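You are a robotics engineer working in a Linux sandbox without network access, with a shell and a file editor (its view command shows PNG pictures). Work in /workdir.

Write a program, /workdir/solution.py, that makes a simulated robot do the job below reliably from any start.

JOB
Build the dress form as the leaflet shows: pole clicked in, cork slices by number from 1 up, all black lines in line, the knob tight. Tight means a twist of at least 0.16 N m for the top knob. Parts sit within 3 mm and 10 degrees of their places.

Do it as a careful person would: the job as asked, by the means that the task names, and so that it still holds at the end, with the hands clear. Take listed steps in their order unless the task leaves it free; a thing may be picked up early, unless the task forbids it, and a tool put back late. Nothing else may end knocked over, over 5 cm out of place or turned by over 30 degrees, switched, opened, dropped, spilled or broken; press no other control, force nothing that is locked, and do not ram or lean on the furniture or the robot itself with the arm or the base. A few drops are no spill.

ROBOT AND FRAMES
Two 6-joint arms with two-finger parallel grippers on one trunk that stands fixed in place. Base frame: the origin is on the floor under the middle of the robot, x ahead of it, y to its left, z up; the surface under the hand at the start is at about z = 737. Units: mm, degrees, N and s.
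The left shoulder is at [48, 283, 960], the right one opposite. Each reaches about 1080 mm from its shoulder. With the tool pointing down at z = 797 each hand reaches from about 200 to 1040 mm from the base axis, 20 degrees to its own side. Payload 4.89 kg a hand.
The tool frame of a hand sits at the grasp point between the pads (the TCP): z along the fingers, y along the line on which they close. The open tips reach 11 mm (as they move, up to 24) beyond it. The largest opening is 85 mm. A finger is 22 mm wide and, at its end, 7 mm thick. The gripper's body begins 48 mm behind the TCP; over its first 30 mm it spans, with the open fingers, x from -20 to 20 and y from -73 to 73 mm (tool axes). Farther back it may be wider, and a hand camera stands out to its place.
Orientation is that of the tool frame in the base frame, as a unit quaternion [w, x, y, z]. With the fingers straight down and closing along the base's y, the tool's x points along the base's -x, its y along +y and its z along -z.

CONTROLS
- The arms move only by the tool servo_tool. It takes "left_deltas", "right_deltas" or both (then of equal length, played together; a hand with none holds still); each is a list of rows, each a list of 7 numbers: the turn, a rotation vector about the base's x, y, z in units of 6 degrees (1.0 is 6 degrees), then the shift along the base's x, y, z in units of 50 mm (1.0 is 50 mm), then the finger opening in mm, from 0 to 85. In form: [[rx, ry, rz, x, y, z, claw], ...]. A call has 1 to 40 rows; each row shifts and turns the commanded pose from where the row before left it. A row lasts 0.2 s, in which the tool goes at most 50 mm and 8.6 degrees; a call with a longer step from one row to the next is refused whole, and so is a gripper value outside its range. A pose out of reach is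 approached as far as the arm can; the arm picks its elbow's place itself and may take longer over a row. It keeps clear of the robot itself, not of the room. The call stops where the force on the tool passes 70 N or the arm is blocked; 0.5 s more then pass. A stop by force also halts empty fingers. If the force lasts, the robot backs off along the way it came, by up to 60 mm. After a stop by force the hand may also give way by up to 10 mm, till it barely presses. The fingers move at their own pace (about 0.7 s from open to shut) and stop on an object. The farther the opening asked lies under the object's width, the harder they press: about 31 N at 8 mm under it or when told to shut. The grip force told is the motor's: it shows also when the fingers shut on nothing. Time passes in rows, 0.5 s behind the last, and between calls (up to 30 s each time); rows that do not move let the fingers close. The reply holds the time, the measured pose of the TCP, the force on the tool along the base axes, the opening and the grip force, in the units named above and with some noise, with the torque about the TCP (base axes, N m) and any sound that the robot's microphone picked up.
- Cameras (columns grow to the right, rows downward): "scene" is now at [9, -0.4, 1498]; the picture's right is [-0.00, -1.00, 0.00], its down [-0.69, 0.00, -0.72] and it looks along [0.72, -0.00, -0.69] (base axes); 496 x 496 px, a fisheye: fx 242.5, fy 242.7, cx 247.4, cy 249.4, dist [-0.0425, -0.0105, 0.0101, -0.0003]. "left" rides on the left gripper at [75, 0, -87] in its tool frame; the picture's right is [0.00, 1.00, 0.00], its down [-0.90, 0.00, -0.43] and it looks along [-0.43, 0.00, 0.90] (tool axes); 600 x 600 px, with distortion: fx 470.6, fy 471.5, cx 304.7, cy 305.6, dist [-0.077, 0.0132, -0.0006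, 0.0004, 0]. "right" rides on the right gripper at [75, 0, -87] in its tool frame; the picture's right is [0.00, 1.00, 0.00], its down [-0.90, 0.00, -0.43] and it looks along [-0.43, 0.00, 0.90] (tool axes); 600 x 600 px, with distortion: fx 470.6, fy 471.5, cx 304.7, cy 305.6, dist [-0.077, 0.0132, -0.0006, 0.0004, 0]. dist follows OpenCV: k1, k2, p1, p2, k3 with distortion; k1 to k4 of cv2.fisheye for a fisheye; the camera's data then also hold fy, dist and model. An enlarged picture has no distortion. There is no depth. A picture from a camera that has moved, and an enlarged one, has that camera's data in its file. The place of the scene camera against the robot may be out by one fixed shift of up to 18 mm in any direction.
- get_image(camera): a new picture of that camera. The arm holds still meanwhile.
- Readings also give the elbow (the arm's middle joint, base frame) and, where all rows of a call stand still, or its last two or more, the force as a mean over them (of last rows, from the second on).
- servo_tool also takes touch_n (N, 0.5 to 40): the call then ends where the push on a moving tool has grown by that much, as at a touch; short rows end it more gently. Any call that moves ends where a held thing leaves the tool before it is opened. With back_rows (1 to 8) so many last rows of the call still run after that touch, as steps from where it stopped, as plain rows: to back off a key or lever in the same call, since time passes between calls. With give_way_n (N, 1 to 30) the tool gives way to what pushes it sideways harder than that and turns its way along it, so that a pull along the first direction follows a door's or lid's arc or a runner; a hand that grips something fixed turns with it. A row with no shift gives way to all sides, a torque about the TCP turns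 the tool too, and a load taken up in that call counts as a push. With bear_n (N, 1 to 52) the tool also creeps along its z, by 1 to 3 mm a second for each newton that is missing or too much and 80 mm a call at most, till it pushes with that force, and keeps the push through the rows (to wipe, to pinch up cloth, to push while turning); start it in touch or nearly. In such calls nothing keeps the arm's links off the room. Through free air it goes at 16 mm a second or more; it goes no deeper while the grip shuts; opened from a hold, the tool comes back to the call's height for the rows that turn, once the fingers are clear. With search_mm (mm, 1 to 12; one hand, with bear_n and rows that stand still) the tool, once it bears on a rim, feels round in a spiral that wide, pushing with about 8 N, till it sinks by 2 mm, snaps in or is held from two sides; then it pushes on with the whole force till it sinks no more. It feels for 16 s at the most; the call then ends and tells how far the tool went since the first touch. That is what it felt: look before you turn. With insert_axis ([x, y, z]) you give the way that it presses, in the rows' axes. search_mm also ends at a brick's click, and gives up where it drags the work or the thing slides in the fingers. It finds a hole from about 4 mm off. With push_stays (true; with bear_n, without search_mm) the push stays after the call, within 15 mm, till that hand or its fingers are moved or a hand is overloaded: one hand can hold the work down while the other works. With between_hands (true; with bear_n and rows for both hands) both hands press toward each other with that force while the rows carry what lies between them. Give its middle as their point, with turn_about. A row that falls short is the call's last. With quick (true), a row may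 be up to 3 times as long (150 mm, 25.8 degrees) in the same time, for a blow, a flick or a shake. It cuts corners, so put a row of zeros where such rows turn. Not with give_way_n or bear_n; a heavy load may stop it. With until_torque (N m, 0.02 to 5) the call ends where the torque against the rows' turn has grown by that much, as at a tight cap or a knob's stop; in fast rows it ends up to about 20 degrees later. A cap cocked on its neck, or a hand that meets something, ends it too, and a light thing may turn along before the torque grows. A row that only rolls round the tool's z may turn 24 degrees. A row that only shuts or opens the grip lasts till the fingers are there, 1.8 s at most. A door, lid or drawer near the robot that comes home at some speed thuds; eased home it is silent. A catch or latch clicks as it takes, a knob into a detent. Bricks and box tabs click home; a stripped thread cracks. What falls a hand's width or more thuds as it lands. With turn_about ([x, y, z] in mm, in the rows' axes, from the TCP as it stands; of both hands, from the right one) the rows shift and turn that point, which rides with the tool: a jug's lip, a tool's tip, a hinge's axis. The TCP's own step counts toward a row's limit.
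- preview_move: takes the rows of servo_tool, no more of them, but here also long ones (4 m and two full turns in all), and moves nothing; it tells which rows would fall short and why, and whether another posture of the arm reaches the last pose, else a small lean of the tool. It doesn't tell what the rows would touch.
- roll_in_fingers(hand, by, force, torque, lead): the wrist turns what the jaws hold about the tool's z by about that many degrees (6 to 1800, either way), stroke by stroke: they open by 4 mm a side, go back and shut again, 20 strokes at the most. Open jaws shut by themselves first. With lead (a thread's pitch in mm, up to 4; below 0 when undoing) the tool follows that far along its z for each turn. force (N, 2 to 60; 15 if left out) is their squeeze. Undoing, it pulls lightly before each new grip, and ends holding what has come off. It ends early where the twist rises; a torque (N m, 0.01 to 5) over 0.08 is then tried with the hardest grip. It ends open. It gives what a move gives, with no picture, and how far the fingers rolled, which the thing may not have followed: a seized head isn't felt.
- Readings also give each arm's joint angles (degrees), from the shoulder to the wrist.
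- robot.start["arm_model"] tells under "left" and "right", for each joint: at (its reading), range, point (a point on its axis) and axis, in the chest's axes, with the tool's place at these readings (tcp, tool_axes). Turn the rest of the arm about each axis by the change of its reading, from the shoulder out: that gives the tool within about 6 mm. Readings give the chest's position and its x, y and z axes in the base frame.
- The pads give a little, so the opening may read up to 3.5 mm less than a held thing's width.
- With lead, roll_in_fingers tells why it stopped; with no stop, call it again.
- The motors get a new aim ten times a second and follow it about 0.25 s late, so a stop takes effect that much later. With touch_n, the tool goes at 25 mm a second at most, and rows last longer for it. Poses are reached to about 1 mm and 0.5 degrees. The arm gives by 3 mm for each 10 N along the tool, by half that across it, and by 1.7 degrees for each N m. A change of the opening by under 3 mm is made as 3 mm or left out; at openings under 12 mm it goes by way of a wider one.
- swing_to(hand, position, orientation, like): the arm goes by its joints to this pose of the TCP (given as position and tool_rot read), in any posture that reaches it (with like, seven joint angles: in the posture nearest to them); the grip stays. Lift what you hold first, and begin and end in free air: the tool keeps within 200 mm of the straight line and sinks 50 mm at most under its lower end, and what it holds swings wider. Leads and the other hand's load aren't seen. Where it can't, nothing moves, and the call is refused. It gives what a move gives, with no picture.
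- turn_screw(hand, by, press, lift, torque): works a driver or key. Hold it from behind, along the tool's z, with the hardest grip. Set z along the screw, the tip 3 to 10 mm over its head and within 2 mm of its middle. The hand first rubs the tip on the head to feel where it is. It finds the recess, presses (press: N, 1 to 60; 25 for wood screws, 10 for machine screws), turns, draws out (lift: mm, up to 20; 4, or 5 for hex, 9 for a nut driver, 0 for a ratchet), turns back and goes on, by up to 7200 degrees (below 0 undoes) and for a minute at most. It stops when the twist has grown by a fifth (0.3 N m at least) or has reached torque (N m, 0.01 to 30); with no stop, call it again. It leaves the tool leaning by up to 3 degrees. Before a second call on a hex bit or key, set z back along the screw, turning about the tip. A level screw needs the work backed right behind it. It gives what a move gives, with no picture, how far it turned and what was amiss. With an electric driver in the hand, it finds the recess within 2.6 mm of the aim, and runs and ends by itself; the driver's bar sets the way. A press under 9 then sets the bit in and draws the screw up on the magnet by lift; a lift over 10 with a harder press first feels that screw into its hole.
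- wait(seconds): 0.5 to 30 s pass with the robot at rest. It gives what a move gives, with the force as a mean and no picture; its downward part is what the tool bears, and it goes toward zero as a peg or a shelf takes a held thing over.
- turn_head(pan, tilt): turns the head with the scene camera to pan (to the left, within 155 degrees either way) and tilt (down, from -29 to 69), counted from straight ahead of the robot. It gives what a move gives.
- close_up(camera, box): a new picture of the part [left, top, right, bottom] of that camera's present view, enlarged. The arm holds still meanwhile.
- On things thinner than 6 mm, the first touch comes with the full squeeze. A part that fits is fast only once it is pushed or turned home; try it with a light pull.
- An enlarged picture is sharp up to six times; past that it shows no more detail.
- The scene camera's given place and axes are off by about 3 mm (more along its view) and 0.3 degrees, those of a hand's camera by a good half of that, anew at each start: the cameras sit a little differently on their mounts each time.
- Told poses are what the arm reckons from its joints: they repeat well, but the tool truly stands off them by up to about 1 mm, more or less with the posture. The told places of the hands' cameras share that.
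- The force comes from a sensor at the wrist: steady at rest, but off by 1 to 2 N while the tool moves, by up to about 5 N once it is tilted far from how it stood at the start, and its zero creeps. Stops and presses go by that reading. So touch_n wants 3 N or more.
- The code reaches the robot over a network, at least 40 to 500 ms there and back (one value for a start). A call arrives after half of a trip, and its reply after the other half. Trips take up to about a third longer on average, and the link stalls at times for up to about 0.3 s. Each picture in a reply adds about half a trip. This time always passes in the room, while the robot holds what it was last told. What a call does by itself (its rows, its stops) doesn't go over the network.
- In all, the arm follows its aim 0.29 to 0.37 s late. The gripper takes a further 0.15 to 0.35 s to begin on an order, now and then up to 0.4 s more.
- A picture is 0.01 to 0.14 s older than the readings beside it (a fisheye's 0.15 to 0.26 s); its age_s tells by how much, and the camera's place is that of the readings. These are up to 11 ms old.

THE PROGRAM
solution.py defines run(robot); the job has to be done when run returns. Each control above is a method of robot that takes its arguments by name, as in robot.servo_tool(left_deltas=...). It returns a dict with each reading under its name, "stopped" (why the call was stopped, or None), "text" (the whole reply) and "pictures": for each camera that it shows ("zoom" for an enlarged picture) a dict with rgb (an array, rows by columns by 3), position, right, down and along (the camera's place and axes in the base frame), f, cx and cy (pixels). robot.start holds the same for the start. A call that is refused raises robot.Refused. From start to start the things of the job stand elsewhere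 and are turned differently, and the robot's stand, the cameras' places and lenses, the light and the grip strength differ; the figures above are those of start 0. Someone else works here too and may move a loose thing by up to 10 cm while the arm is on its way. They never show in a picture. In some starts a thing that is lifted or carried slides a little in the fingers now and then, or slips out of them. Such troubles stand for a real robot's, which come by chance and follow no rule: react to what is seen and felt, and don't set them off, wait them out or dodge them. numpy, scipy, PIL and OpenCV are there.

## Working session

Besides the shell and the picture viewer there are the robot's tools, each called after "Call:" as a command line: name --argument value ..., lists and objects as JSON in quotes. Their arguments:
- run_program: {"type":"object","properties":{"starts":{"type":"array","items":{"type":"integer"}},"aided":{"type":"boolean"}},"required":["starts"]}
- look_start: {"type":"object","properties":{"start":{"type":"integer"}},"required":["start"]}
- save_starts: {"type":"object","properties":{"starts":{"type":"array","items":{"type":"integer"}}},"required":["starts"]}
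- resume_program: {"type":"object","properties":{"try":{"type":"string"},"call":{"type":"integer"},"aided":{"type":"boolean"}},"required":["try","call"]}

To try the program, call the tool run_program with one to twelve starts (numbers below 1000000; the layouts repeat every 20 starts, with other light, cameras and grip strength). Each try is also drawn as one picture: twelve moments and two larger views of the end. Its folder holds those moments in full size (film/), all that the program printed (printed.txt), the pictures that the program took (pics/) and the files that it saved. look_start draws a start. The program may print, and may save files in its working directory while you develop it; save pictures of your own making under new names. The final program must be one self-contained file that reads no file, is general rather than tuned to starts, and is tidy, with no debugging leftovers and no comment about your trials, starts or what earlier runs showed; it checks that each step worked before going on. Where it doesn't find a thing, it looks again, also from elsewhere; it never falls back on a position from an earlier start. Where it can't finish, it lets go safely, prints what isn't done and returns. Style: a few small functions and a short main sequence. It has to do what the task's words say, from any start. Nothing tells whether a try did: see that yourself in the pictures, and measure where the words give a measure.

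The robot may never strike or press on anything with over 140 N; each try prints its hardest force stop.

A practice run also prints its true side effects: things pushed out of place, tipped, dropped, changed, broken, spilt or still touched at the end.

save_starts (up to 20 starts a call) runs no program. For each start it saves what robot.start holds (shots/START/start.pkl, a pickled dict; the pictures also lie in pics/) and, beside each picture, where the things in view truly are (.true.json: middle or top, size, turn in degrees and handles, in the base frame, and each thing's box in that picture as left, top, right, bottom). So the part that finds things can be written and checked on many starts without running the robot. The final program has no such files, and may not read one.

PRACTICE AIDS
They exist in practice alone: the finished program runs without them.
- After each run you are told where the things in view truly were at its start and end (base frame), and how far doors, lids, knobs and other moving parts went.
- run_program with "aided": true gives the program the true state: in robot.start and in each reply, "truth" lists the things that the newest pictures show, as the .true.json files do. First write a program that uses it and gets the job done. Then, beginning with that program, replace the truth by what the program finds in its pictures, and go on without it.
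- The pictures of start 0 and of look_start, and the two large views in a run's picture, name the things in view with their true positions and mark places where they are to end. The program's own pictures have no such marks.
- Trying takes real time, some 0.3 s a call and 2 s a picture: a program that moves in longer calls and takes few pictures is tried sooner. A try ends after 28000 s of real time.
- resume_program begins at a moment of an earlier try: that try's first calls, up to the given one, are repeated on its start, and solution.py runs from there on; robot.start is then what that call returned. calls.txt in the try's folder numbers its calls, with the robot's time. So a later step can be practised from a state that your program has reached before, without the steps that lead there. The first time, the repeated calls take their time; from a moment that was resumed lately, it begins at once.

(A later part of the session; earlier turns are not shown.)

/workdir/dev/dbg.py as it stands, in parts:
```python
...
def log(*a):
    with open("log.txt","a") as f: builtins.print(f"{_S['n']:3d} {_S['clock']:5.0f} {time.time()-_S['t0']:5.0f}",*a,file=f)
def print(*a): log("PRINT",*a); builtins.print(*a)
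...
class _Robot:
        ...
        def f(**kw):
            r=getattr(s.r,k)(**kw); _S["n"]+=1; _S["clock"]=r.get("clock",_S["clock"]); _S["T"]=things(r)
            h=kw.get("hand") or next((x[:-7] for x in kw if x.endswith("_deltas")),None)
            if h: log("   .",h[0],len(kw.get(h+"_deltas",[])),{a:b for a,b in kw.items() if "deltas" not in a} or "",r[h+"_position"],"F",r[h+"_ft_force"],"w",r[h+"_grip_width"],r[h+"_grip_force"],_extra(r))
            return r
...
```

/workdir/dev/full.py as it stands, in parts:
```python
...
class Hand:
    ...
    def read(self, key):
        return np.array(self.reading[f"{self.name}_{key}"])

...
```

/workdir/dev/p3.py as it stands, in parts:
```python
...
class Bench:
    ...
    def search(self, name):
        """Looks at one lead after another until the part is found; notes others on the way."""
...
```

View /tmp/a.png

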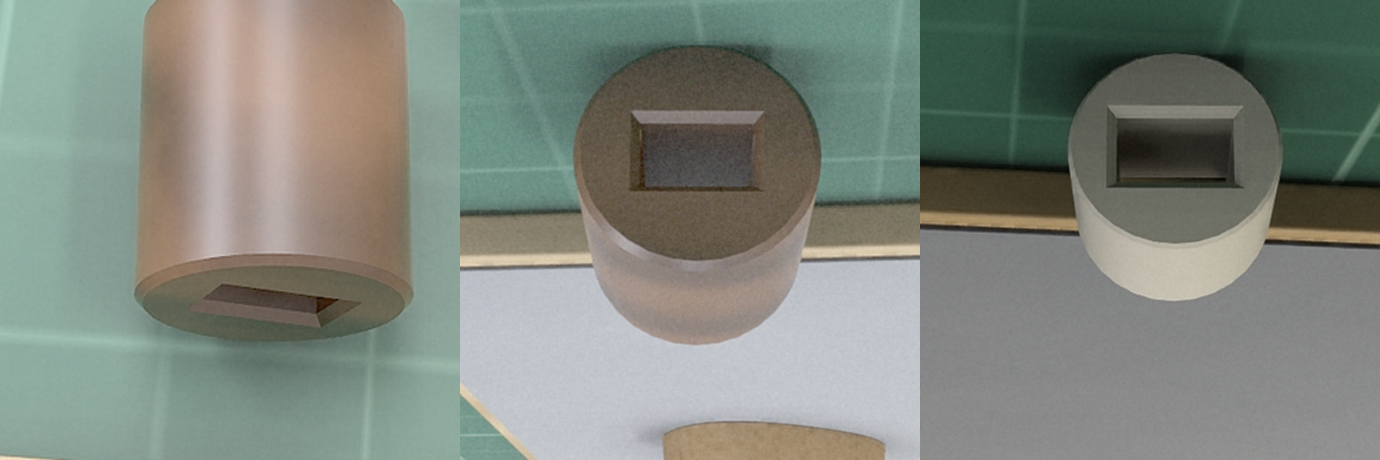

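```bash
cd /workdir && cat > dev/stats.py <<'E'
#!/usr/bin/env python3
import sys,glob,re,collections,numpy as np
S=collections.defaultdict(list); clicks=[]; rolls=[]; low=collections.defaultdict(list)
for r in sys.argv[1:]:
  for d in sorted(glob.glob(f"/workdir/runs/{r}_start*")):
    L=open(d+"/log.txt").read().split("\n"); tag=r+"_"+d.split("start")[1]; tot=0; cur=None
    for i,l in enumerate(L):
        m=re.search(r"FIT (\w+) (.+?) (\d\.\d\d) ",l)
        if m and m[1] not in("g","take_stock","search"): S[m[1],"slice" if m[2].isdigit() and m[2]!="11" else m[2]].append((float(m[3]),tag+":"+l.split()[0]))
        if "heard: snap" in l: clicks.append(re.search(r"F \[.*?, .*?, (.*?)\]",L[i-1])[1] if " F [" in L[i-1] else "?")
        m=re.search(r"fingers rolled: ([\d.]+)",l)
        if m: tot+=float(m[1])
        m=re.search(r"LOWER \w+:(\w+)",l)
        if m: cur=m[1]
        if "-> lower" in l: low["slice" if cur.isdigit() and cur!="11" else cur].append(float(l.split()[-1]))
    if tot: rolls.append(int(tot))
for k,v in sorted(S.items()):
    v.sort(); print(k,len(v),"median",v[len(v)//2][0],"lowest",*[f"{a}({b})" for a,b in v[:3]])
print("force before click",*clicks); print("rolled",rolls)
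for k,v in low.items(): print("left",k,len(v),sorted(v)[:2],sorted(v)[-3:])
E
chmod +x dev/stats.py; dev/stats.py 012 013; python3 - <<'E'
import sys,glob,cv2,numpy as np
d="/workdir/runs/013_start2/pics/"; z=sorted(glob.glob(d+"*_zoom.png"))
a=cv2.imread(z[-1]); f=sorted(glob.glob("/workdir/runs/013_start2/film/*"));print(f[-3:])
b=cv2.imread("/workdir/runs/013_start2/film.png")[600:,760:1160]
cv2.imwrite("/tmp/a.png",np.hstack([cv2.resize(a,(600,600)),cv2.resize(b,(600,600))]))
E
```

```text
('calibrate', 'slice') 54 median 0.91 lowest 0.06(012_2:55) 0.06(012_2:57) 0.8(013_12:53)
('check_load', '11') 4 median 0.84 lowest 0.82(012_1:310) 0.83(013_4:339) 0.84(012_0:326)
('check_load', 'collar') 9 median 0.79 lowest 0.76(013_19:112) 0.77(012_1:99) 0.78(013_12:91)
('check_load', 'knob') 4 median 0.79 lowest 0.76(012_0:359) 0.76(013_4:372) 0.79(012_1:364)
('check_load', 'neck') 6 median 0.74 lowest 0.64(012_1:337) 0.68(013_19:344) 0.68(013_4:355)
('check_load', 'slice') 60 median 0.86 lowest 0.76(013_8:252) 0.77(012_1:215) 0.77(013_4:222)
('check_seated', '11') 5 median 0.7 lowest 0.37(013_8:337) 0.69(012_1:318) 0.7(013_19:328)
('check_seated', 'collar') 9 median 0.63 lowest 0.6(013_12:99) 0.6(013_19:120) 0.61(013_14:108)
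('check_seated', 'knob') 4 median 0.81 lowest 0.75(012_1:376) 0.75(013_4:384) 0.81(012_0:371)
('check_seated', 'neck') 4 median 0.88 lowest 0.85(012_0:350) 0.87(013_4:363) 0.88(012_1:355)
('check_seated', 'slice') 60 median 0.7 lowest 0.26(012_0:244) 0.64(012_1:156) 0.65(013_19:208)
('feed_pole', 'foot') 16 median 0.47 lowest 0.43(013_10:70) 0.45(013_12:68) 0.45(013_13:69)
('feed_pole', 'pole end') 16 median 0.82 lowest 0.78(012_1:74) 0.78(013_10:71) 0.78(013_8:73)
('pin_for', 'pin') 18 median 0.55 lowest 0.45(012_2:90) 0.45(013_14:92) 0.51(013_10:104)
('screw_on', 'neck') 4 median 0.83 lowest 0.79(013_19:377) 0.81(013_4:373) 0.83(012_0:360)
('take', '11') 5 median 0.94 lowest 0.93(012_0:320) 0.93(013_8:330) 0.94(012_1:304)
('take', 'block') 18 median 0.72 lowest 0.68(013_13:63) 0.69(012_0:62) 0.69(013_10:64)
('take', 'collar') 18 median 0.9 lowest 0.41(013_15:128) 0.41(013_15:152) 0.42(013_15:136)
('take', 'knob') 4 median 0.86 lowest 0.83(013_19:370) 0.85(012_1:358) 0.86(013_4:366)
('take', 'neck') 10 median 0.38 lowest 0.36(013_8:339) 0.37(013_8:363) 0.37(013_8:371)
('take', 'slice') 106 median 0.91 lowest 0.1(012_0:107) 0.14(012_2:164) 0.84(012_2:111)
force before click 20.6 21.4 11.3 15.0 10.6 10.0 29.4 30.9 12.5 18.9 23.2 21.5
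rolled [2141, 2136, 2275, 2234]
left pole 16 [-1.6, -1.4] [16.7, 21.0, 21.8]
left collar 9 [-1.9, -0.6] [0.8, 1.6, 214.8]
left slice 60 [-0.9, -0.9] [28.2, 43.2, 53.0]
left 11 4 [-0.2, 0.3] [0.3, 1.2, 1.5]
left neck 6 [-1.4, 2.0] [6.2, 16.2, 19.7]
left knob 4 [-2.2, -1.5] [-1.5, -1.1, -0.4]
['/workdir/runs/013_start2/film/09_165s.png', '/workdir/runs/013_start2/film/10_197s.png', '/workdir/runs/013_start2/film/11_216s.png']
```

View /tmp/a.png

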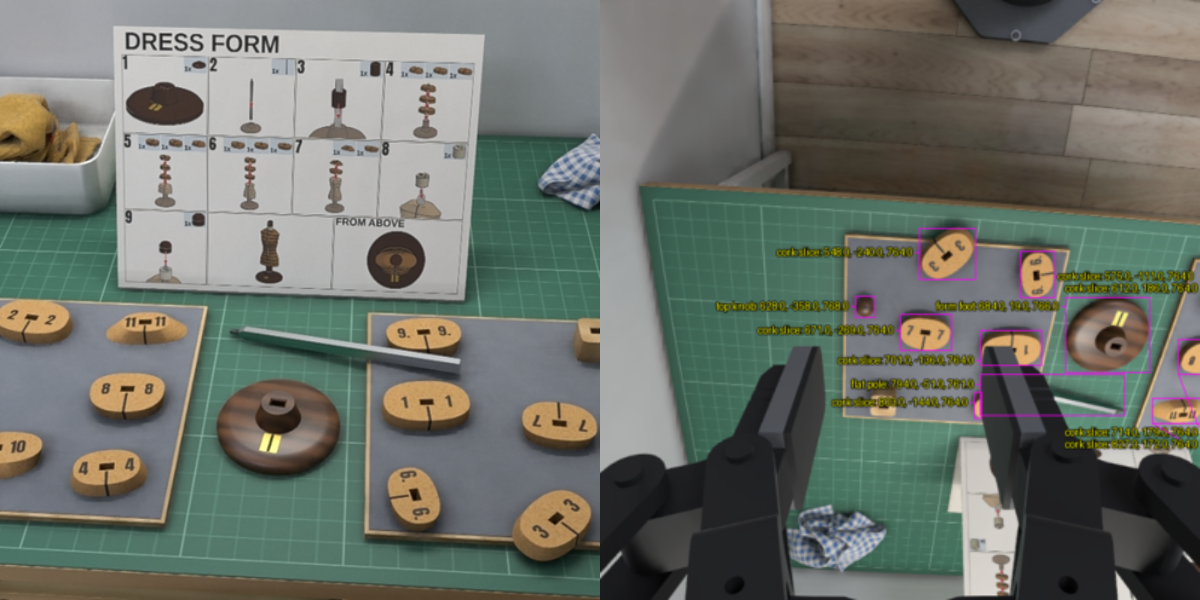

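```bash
cd /workdir && for f in runs/01[23]_start*/log.txt; do grep -n -E "\-> lower ([3-9]\.|[0-9][0-9]+\.)" $f | while IFS=: read n r; do echo "== $f $r"; done; done | cut -c1-90; show(){ awk -v a=$2 -v b=$3 '$1>=a && $1<=b' runs/$1/log.txt | cut -c17- | sed "s/ (.* hand): the force on the tool changed.*//; s/{'touch_n': .}//" | cut -c1-150; }; declare -f show > dev/fn.sh; for f in runs/01[23]_start*/log.txt; do grep -B1 "heard: snap" $f | grep -q -E "(29.4|30.9)\] w" && { echo $f; grep -B4 "heard: snap" $f | cut -c17-120; }; done
```

```text
== runs/012_start1/log.txt 116   200   177   -> lower 214.8
== runs/012_start1/log.txt 334   628   613   -> lower 16.2
== runs/012_start1/log.txt 351   648   678   -> lower 6.2
== runs/012_start2/log.txt 139   304   245   -> lower 7.2
== runs/012_start2/log.txt 157   341   278   -> lower 43.2
== runs/013_start12/log.txt 115   224   279   -> lower 26.3
== runs/013_start15/log.txt  79   187   235   -> lower 16.7
== runs/013_start15/log.txt  86   195   244   -> lower 21.0
== runs/013_start15/log.txt  93   205   254   -> lower 4.6
== runs/013_start19/log.txt  77   174   218   -> lower 16.2
== runs/013_start19/log.txt  84   181   226   -> lower 21.8
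== runs/013_start19/log.txt 135   301   342   -> lower 53.0
== runs/013_start19/log.txt 274   631   666   -> lower 28.2
== runs/013_start19/log.txt 341   762   800   -> lower 19.7
== runs/013_start19/log.txt 364   792   897   -> lower 5.5
== runs/013_start4/log.txt 192   409   455   -> lower 4.6
runs/013_start14/log.txt
   . r 1  [787.7, 44.0, 852.7] F [-3.9, -0.5, 20.1] w 14.0 34.1 
   . r 1  [787.8, 43.8, 852.6] F [-4.0, 0.3, 23.1] w 14.0 33.5 
   . r 1  [787.6, 43.9, 852.4] F [-2.8, -0.7, 26.3] w 14.0 34.0 
   . r 1  [787.8, 43.8, 852.4] F [-3.7, -0.5, 29.4] w 14.0 33.5 
   . r 1  [787.1, 44.1, 845.6] F [-3.8, 0.1, 21.9] w 14.0 33.7 heard: snap
runs/013_start15/log.txt
   . r 1  [741.2, 60.9, 851.2] F [-3.2, -2.6, 20.8] w 14.0 36.8 
   . r 1  [741.2, 60.5, 851.1] F [-3.0, -1.3, 24.4] w 14.0 36.4 
   . r 1  [741.3, 60.8, 850.9] F [-3.3, -2.9, 27.5] w 14.0 36.9 
   . r 1  [741.2, 60.7, 850.8] F [-3.7, -1.8, 30.9] w 14.0 36.9 
   . r 1  [740.8, 60.9, 844.3] F [-4.5, -3.7, 23.4] w 14.0 36.1 heard: snap
```

```bash
cd /workdir && . dev/fn.sh; show 012_start1 99 122 | grep -v "\. . [12]  "; echo; show 012_start1 325 352 | grep -v "\. . [12]  "; echo; show 012_start2 153 161; echo; show 013_start15 72 94 | grep -v "\. . [12]  "
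```

```text
  FIT check_load collar 0.77 [ 609.6 -115.3 1043.2] [-99.7  -9.    1.2] moved [ 0.4 -5.1 -2.9] err [-0.3 -3.4 -2. ] yaw -179.7 tilt 9.1/1
   . l 3  [612.3, -97.3, 1077.4] F [0.6, -0.5, -1.6] w 31.2 36.0 
LOWER left:collar 784.7265684686884
   . l 40  [612.0, -99.8, 1050.7] F [0.4, -2.6, -1.5] w 31.2 36.0 stopped in row 6
   . l 37  [611.8, -100.6, 1048.9] F [1.2, -2.2, -0.3] w 31.2 35.3 stopped in row 3
   . l 37  [612.0, -101.0, 1047.6] F [1.2, -2.2, -1.0] w 31.2 35.8 stopped in row 3
   . l 37  [612.0, -101.6, 1036.3] F [1.4, -1.7, -0.5] w 31.2 36.0 stopped in row 4
   . l 35  [612.2, -101.8, 1035.9] F [0.9, -0.3, -2.3] w 31.2 36.2 stopped in row 3
  -> lower 214.8
   . l 3  [622.0, -52.8, 1084.9] F [1.0, -0.4, -1.3] w 45.2 0.1 
   . l 6  [620.6, -48.9, 877.3] F [1.1, -0.6, -1.1] w 85.2 0.1 
  FIT check_seated collar 0.63 [ 610.4 -108.9  784.1] [-100.5    0.     0. ] moved [-0.5 -0.3 -0.7] err [-0.6  0.1 -0.9] yaw 179.5 tilt 0.0/0
MOUNT 1
   . l 18  [400.0, 299.5, 1299.5] F [0.1, 0.0, -0.3] w 85.2 0.1 
   . r 20  [614.1, -81.9, 1076.2] F [-2.8, 0.2, 1.1] w 85.2 0.0 

   . l 29  [614.0, -98.3, 1075.2] F [0.5, -0.4, -1.4] w 26.4 35.6 
  FIT check_load neck 0.74 [ 609.4 -114.9 1043.6] [-99.9 -14.7  -6.4] moved [-3.1 -6.6 -4.5] err [-2.  -4.4 -5.8] yaw 179.1 tilt 16.0/0
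   . l 5  [610.0, -99.5, 1075.6] F [0.3, 0.3, -1.4] w 26.4 35.5 
LOWER left:neck 995.7265684686884
   . l 8  [609.1, -101.0, 1048.0] F [-0.7, -2.5, -0.5] w 26.4 35.6 stopped in row 6
   . l 5  [608.7, -101.4, 1046.8] F [-0.7, -2.2, -1.4] w 26.4 35.5 stopped in row 3
  -> lower 16.2
  FIT check_load neck 0.64 [ 614.7 -107.  1048.9] [-97.4   4.1  12.4] moved [4.3 1.6 2.4] err [ 0.2 -2.5 -4.3] yaw -179.4 tilt 13.0/15
   . l 5  [613.5, -99.8, 1074.0] F [0.4, -0.9, -1.1] w 26.4 35.8 
LOWER left:neck 995.7265684686884
   . l 8  [614.1, -101.4, 1042.9] F [0.2, -3.0, -1.1] w 26.4 35.8 stopped in row 6
   . l 4  [613.6, -102.9, 1039.8] F [0.2, -3.1, -2.1] w 26.4 36.1 stopped in row 3
   . l 4  [613.5, -102.9, 1039.9] F [0.8, -3.4, -2.2] w 26.4 36.0 stopped in row 3
   . l 4  [613.5, -103.2, 1034.3] F [-0.4, -1.6, -0.4] w 26.4 36.0 stopped in row 4
  -> lower 6.2

   . r 3  [682.7, 12.4, 1067.2] F [-2.5, 2.3, 2.7] w 54.1 31.5 
   . r 2  [683.8, 12.5, 1062.5] F [-3.2, 2.5, 3.1] w 54.1 30.7 
LOWER right:3 852.1743644501446
   . r 2  [683.8, 12.5, 1062.6] F [-3.0, 2.6, 3.4] w 54.1 30.8 
   . r 30  [683.1, 12.5, 921.9] F [-3.3, 2.8, 2.7] w 54.1 31.3 stopped in row 24
   . r 2  [683.1, 12.5, 921.8] F [-3.3, 2.6, 2.6] w 54.1 30.9 
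  -> lower 43.2
   . r 1  [684.1, 12.5, 921.8] F [-3.1, 2.6, 2.6] w 68.5 0.1 
   . r 3  [668.7, -42.5, 961.9] F [-2.5, 3.2, 2.7] w 68.5 0.1 
   . r 3  [672.2, -40.1, 924.3] F [-2.6, 2.3, 3.1] w 85.1 0.1 
  FIT check_seated 3 0.71 [684.7  19.2 854. ] [-102.1    0.     0. ] moved [-0.   0.6  1.8] err [ 1.1  0.7 -0. ] yaw -0.1 tilt 0.0/0
MOUNT 4
TAKE 4 left [611.3 191.5 779.8] [-83.8 -54.  180. ] w50/68

SEAT_POLE right:pole
   . r 9  [739.9, 60.3, 888.1] F [0.3, -0.7, -1.4] w 14.0 36.7 
  FIT feed_pole foot 0.48 [752.2  61.1 735.9] [88.9  0.   0. ] moved [1.8 0.7 0.4] err [ 1.2  0.1 -2.1] yaw 178.9 tilt 0.0/0
  FIT feed_pole pole end 0.84 [752.7  60.3 791.4] [89.6 -0.  -0.5] moved [ 1.7 -0.5  0. ] err [   0.6    0.3 -124.1] yaw -179.4 tilt 0.5/1
LOWER right:pole 755.8892625034898
   . r 5  [740.4, 61.3, 869.4] F [0.1, -1.0, -1.7] w 14.0 36.7 stopped in row 3
  -> lower 16.7
  FIT feed_pole foot 0.47 [751.8  60.9 735.8] [88.9  0.   0. ] moved [-0.4 -0.2 -0.1] err [ 0.8 -0.1 -2.2] yaw 178.9 tilt 0.0/0
  FIT feed_pole pole end 0.87 [749.2  61.2 788.3] [88.6 -0.  -0. ] moved [-3.   0.3  0. ] err [  -2.8    0.2 -120.2] yaw -179.4 tilt 0.0/1
LOWER right:pole 755.8373054915496
   . r 5  [742.8, 61.0, 870.5] F [0.8, -1.3, -1.7] w 14.0 36.7 stopped in row 2
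  -> lower 21.0
  FIT feed_pole foot 0.48 [751.7  61.  736. ] [90.7  0.   0. ] moved [-0.1  0.1  0.1] err [ 0.7  0.  -2. ] yaw -179.3 tilt 0.0/0
  FIT feed_pole pole end 0.86 [751.6  61.3 787.9] [89.   0.   0.5] moved [0.4 0.2 0. ] err [  -3.3    0.3 -121.6] yaw -180.0 tilt 0.5/2
LOWER right:pole 755.9847311668456
   . r 5  [741.7, 60.5, 855.2] F [-0.2, -0.7, -1.0] w 14.0 37.0 stopped in row 5
  -> lower 4.6
```

```bash
cd /workdir && dev/show.py 012_1:99,327,337,364 012_2:90 013_14:92 013_15:74,75
```

```text
(no output)
```

View /tmp/a.png

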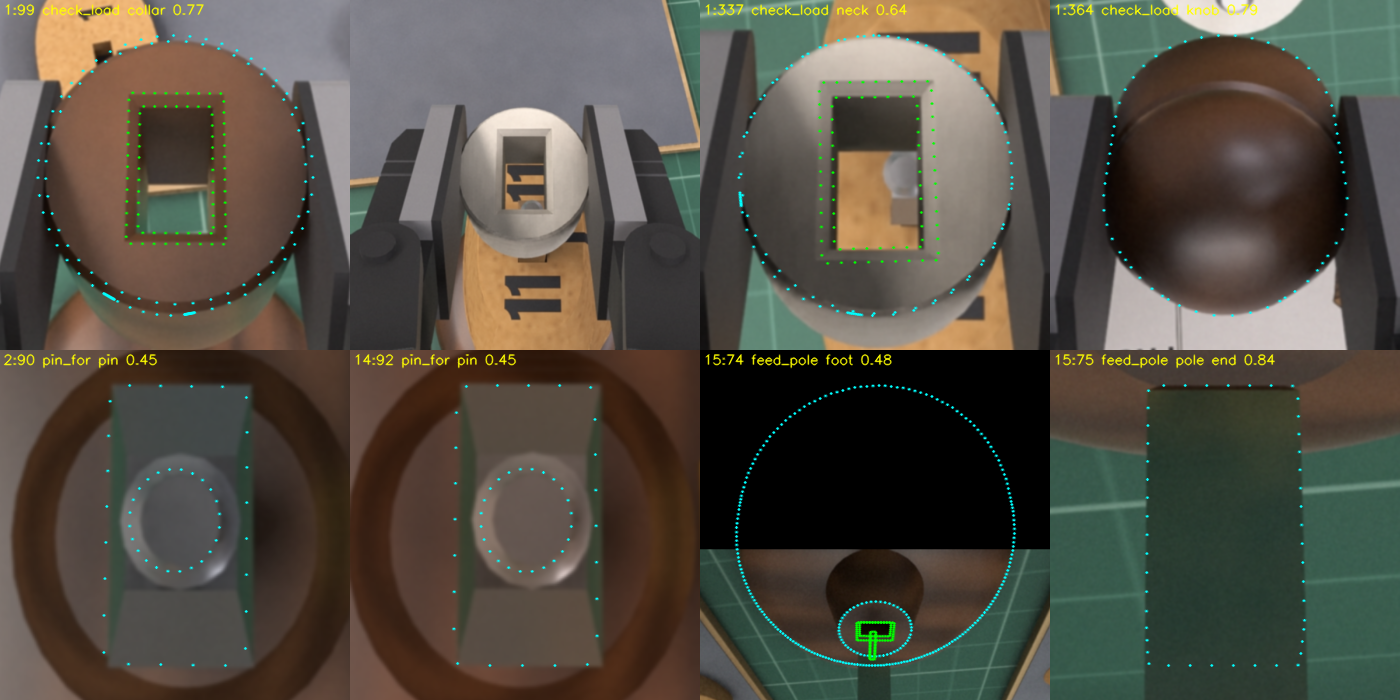

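```bash
cd /workdir && cat > dev/slid.py <<'E'
#!/usr/bin/env python3
import sys,glob,re,numpy as np
for r in sys.argv[1:]:
  for d in sorted(glob.glob(f"/workdir/runs/{r}_start*")):
    for l in open(d+"/log.txt"):
        m=re.search(r"FIT check_load .*? \[.*?\] \[(.*?)\] moved \[(.*?)\]",l)
        if m and (np.linalg.norm(np.array(m[2].split(),float))>2.7 or abs(np.array(m[1].split(),float)[1:]).max()>3): print(d.split("/")[-1],l[:3],l[33:].strip())
E
chmod +x dev/slid.py; dev/slid.py 012 013
```

```text
012_start0 342 neck 0.75 [ 754.7  -30.6 1035.2] [97.8 -1.3  0. ] moved [ 0.4 -0.4 -2.7] err [ 0.7  0.1 -1.8] yaw 179.8 tilt 1.3/0
012_start1  99 collar 0.77 [ 609.6 -115.3 1043.2] [-99.7  -9.    1.2] moved [ 0.4 -5.1 -2.9] err [-0.3 -3.4 -2. ] yaw -179.7 tilt 9.1/1
012_start1 326 neck 0.74 [ 609.4 -114.9 1043.6] [-99.9 -14.7  -6.4] moved [-3.1 -6.6 -4.5] err [-2.  -4.4 -5.8] yaw 179.1 tilt 16.0/0
012_start1 337 neck 0.64 [ 614.7 -107.  1048.9] [-97.4   4.1  12.4] moved [4.3 1.6 2.4] err [ 0.2 -2.5 -4.3] yaw -179.4 tilt 13.0/15
012_start2  98 collar 0.79 [ 684.4   16.7 1043.1] [-101.7   -1.5   -0.2] moved [-0.2 -0.  -4.3] err [-0.5 -0.8  0.1] yaw -179.7 tilt 1.5/1
012_start2 152 3 0.88 [ 686.4   20.  1043.9] [-102.1    0.3   -4.7] moved [ 1.2  0.  -2.9] err [ 0.3  0.3 -0.3] yaw -0.1 tilt 4.7/4
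013_start19 336 neck 0.76 [ 714.2  127.5 1035.2] [-83.5 -15.3  -5.3] moved [-0.9 -6.9 -4.9] err [-0.1 -4.5 -4.2] yaw 179.5 tilt 16.2/0
013_start4 204 5 0.90 [ 765.4   -7.4 1029.5] [-89.2   0.2  -1.1] moved [-0.   0.3 -3.1] err [ 0.3 -0.4 -0.5] yaw -0.2 tilt 1.1/1
013_start4 355 neck 0.68 [ 764.3   -7.7 1030. ] [91.1 -4.   0.3] moved [-0.7 -0.5 -3.4] err [-0.6 -0.5 -3. ] yaw 0.1 tilt 4.0/0
013_start8 115 collar 0.80 [ 732.7 -102.8 1046.8] [80.2  1.   0.1] moved [ 0.7 -0.6 -3.1] err [-0.2 -0.5  0.8] yaw 0.2 tilt 1.0/1
013_start8 202 3 0.85 [ 731.1 -101.8 1048.5] [-100.     0.1   -3.2] moved [ 0.3  0.6 -1.2] err [-0.1 -0.3  0.4] yaw 0.0 tilt 3.2/3
```

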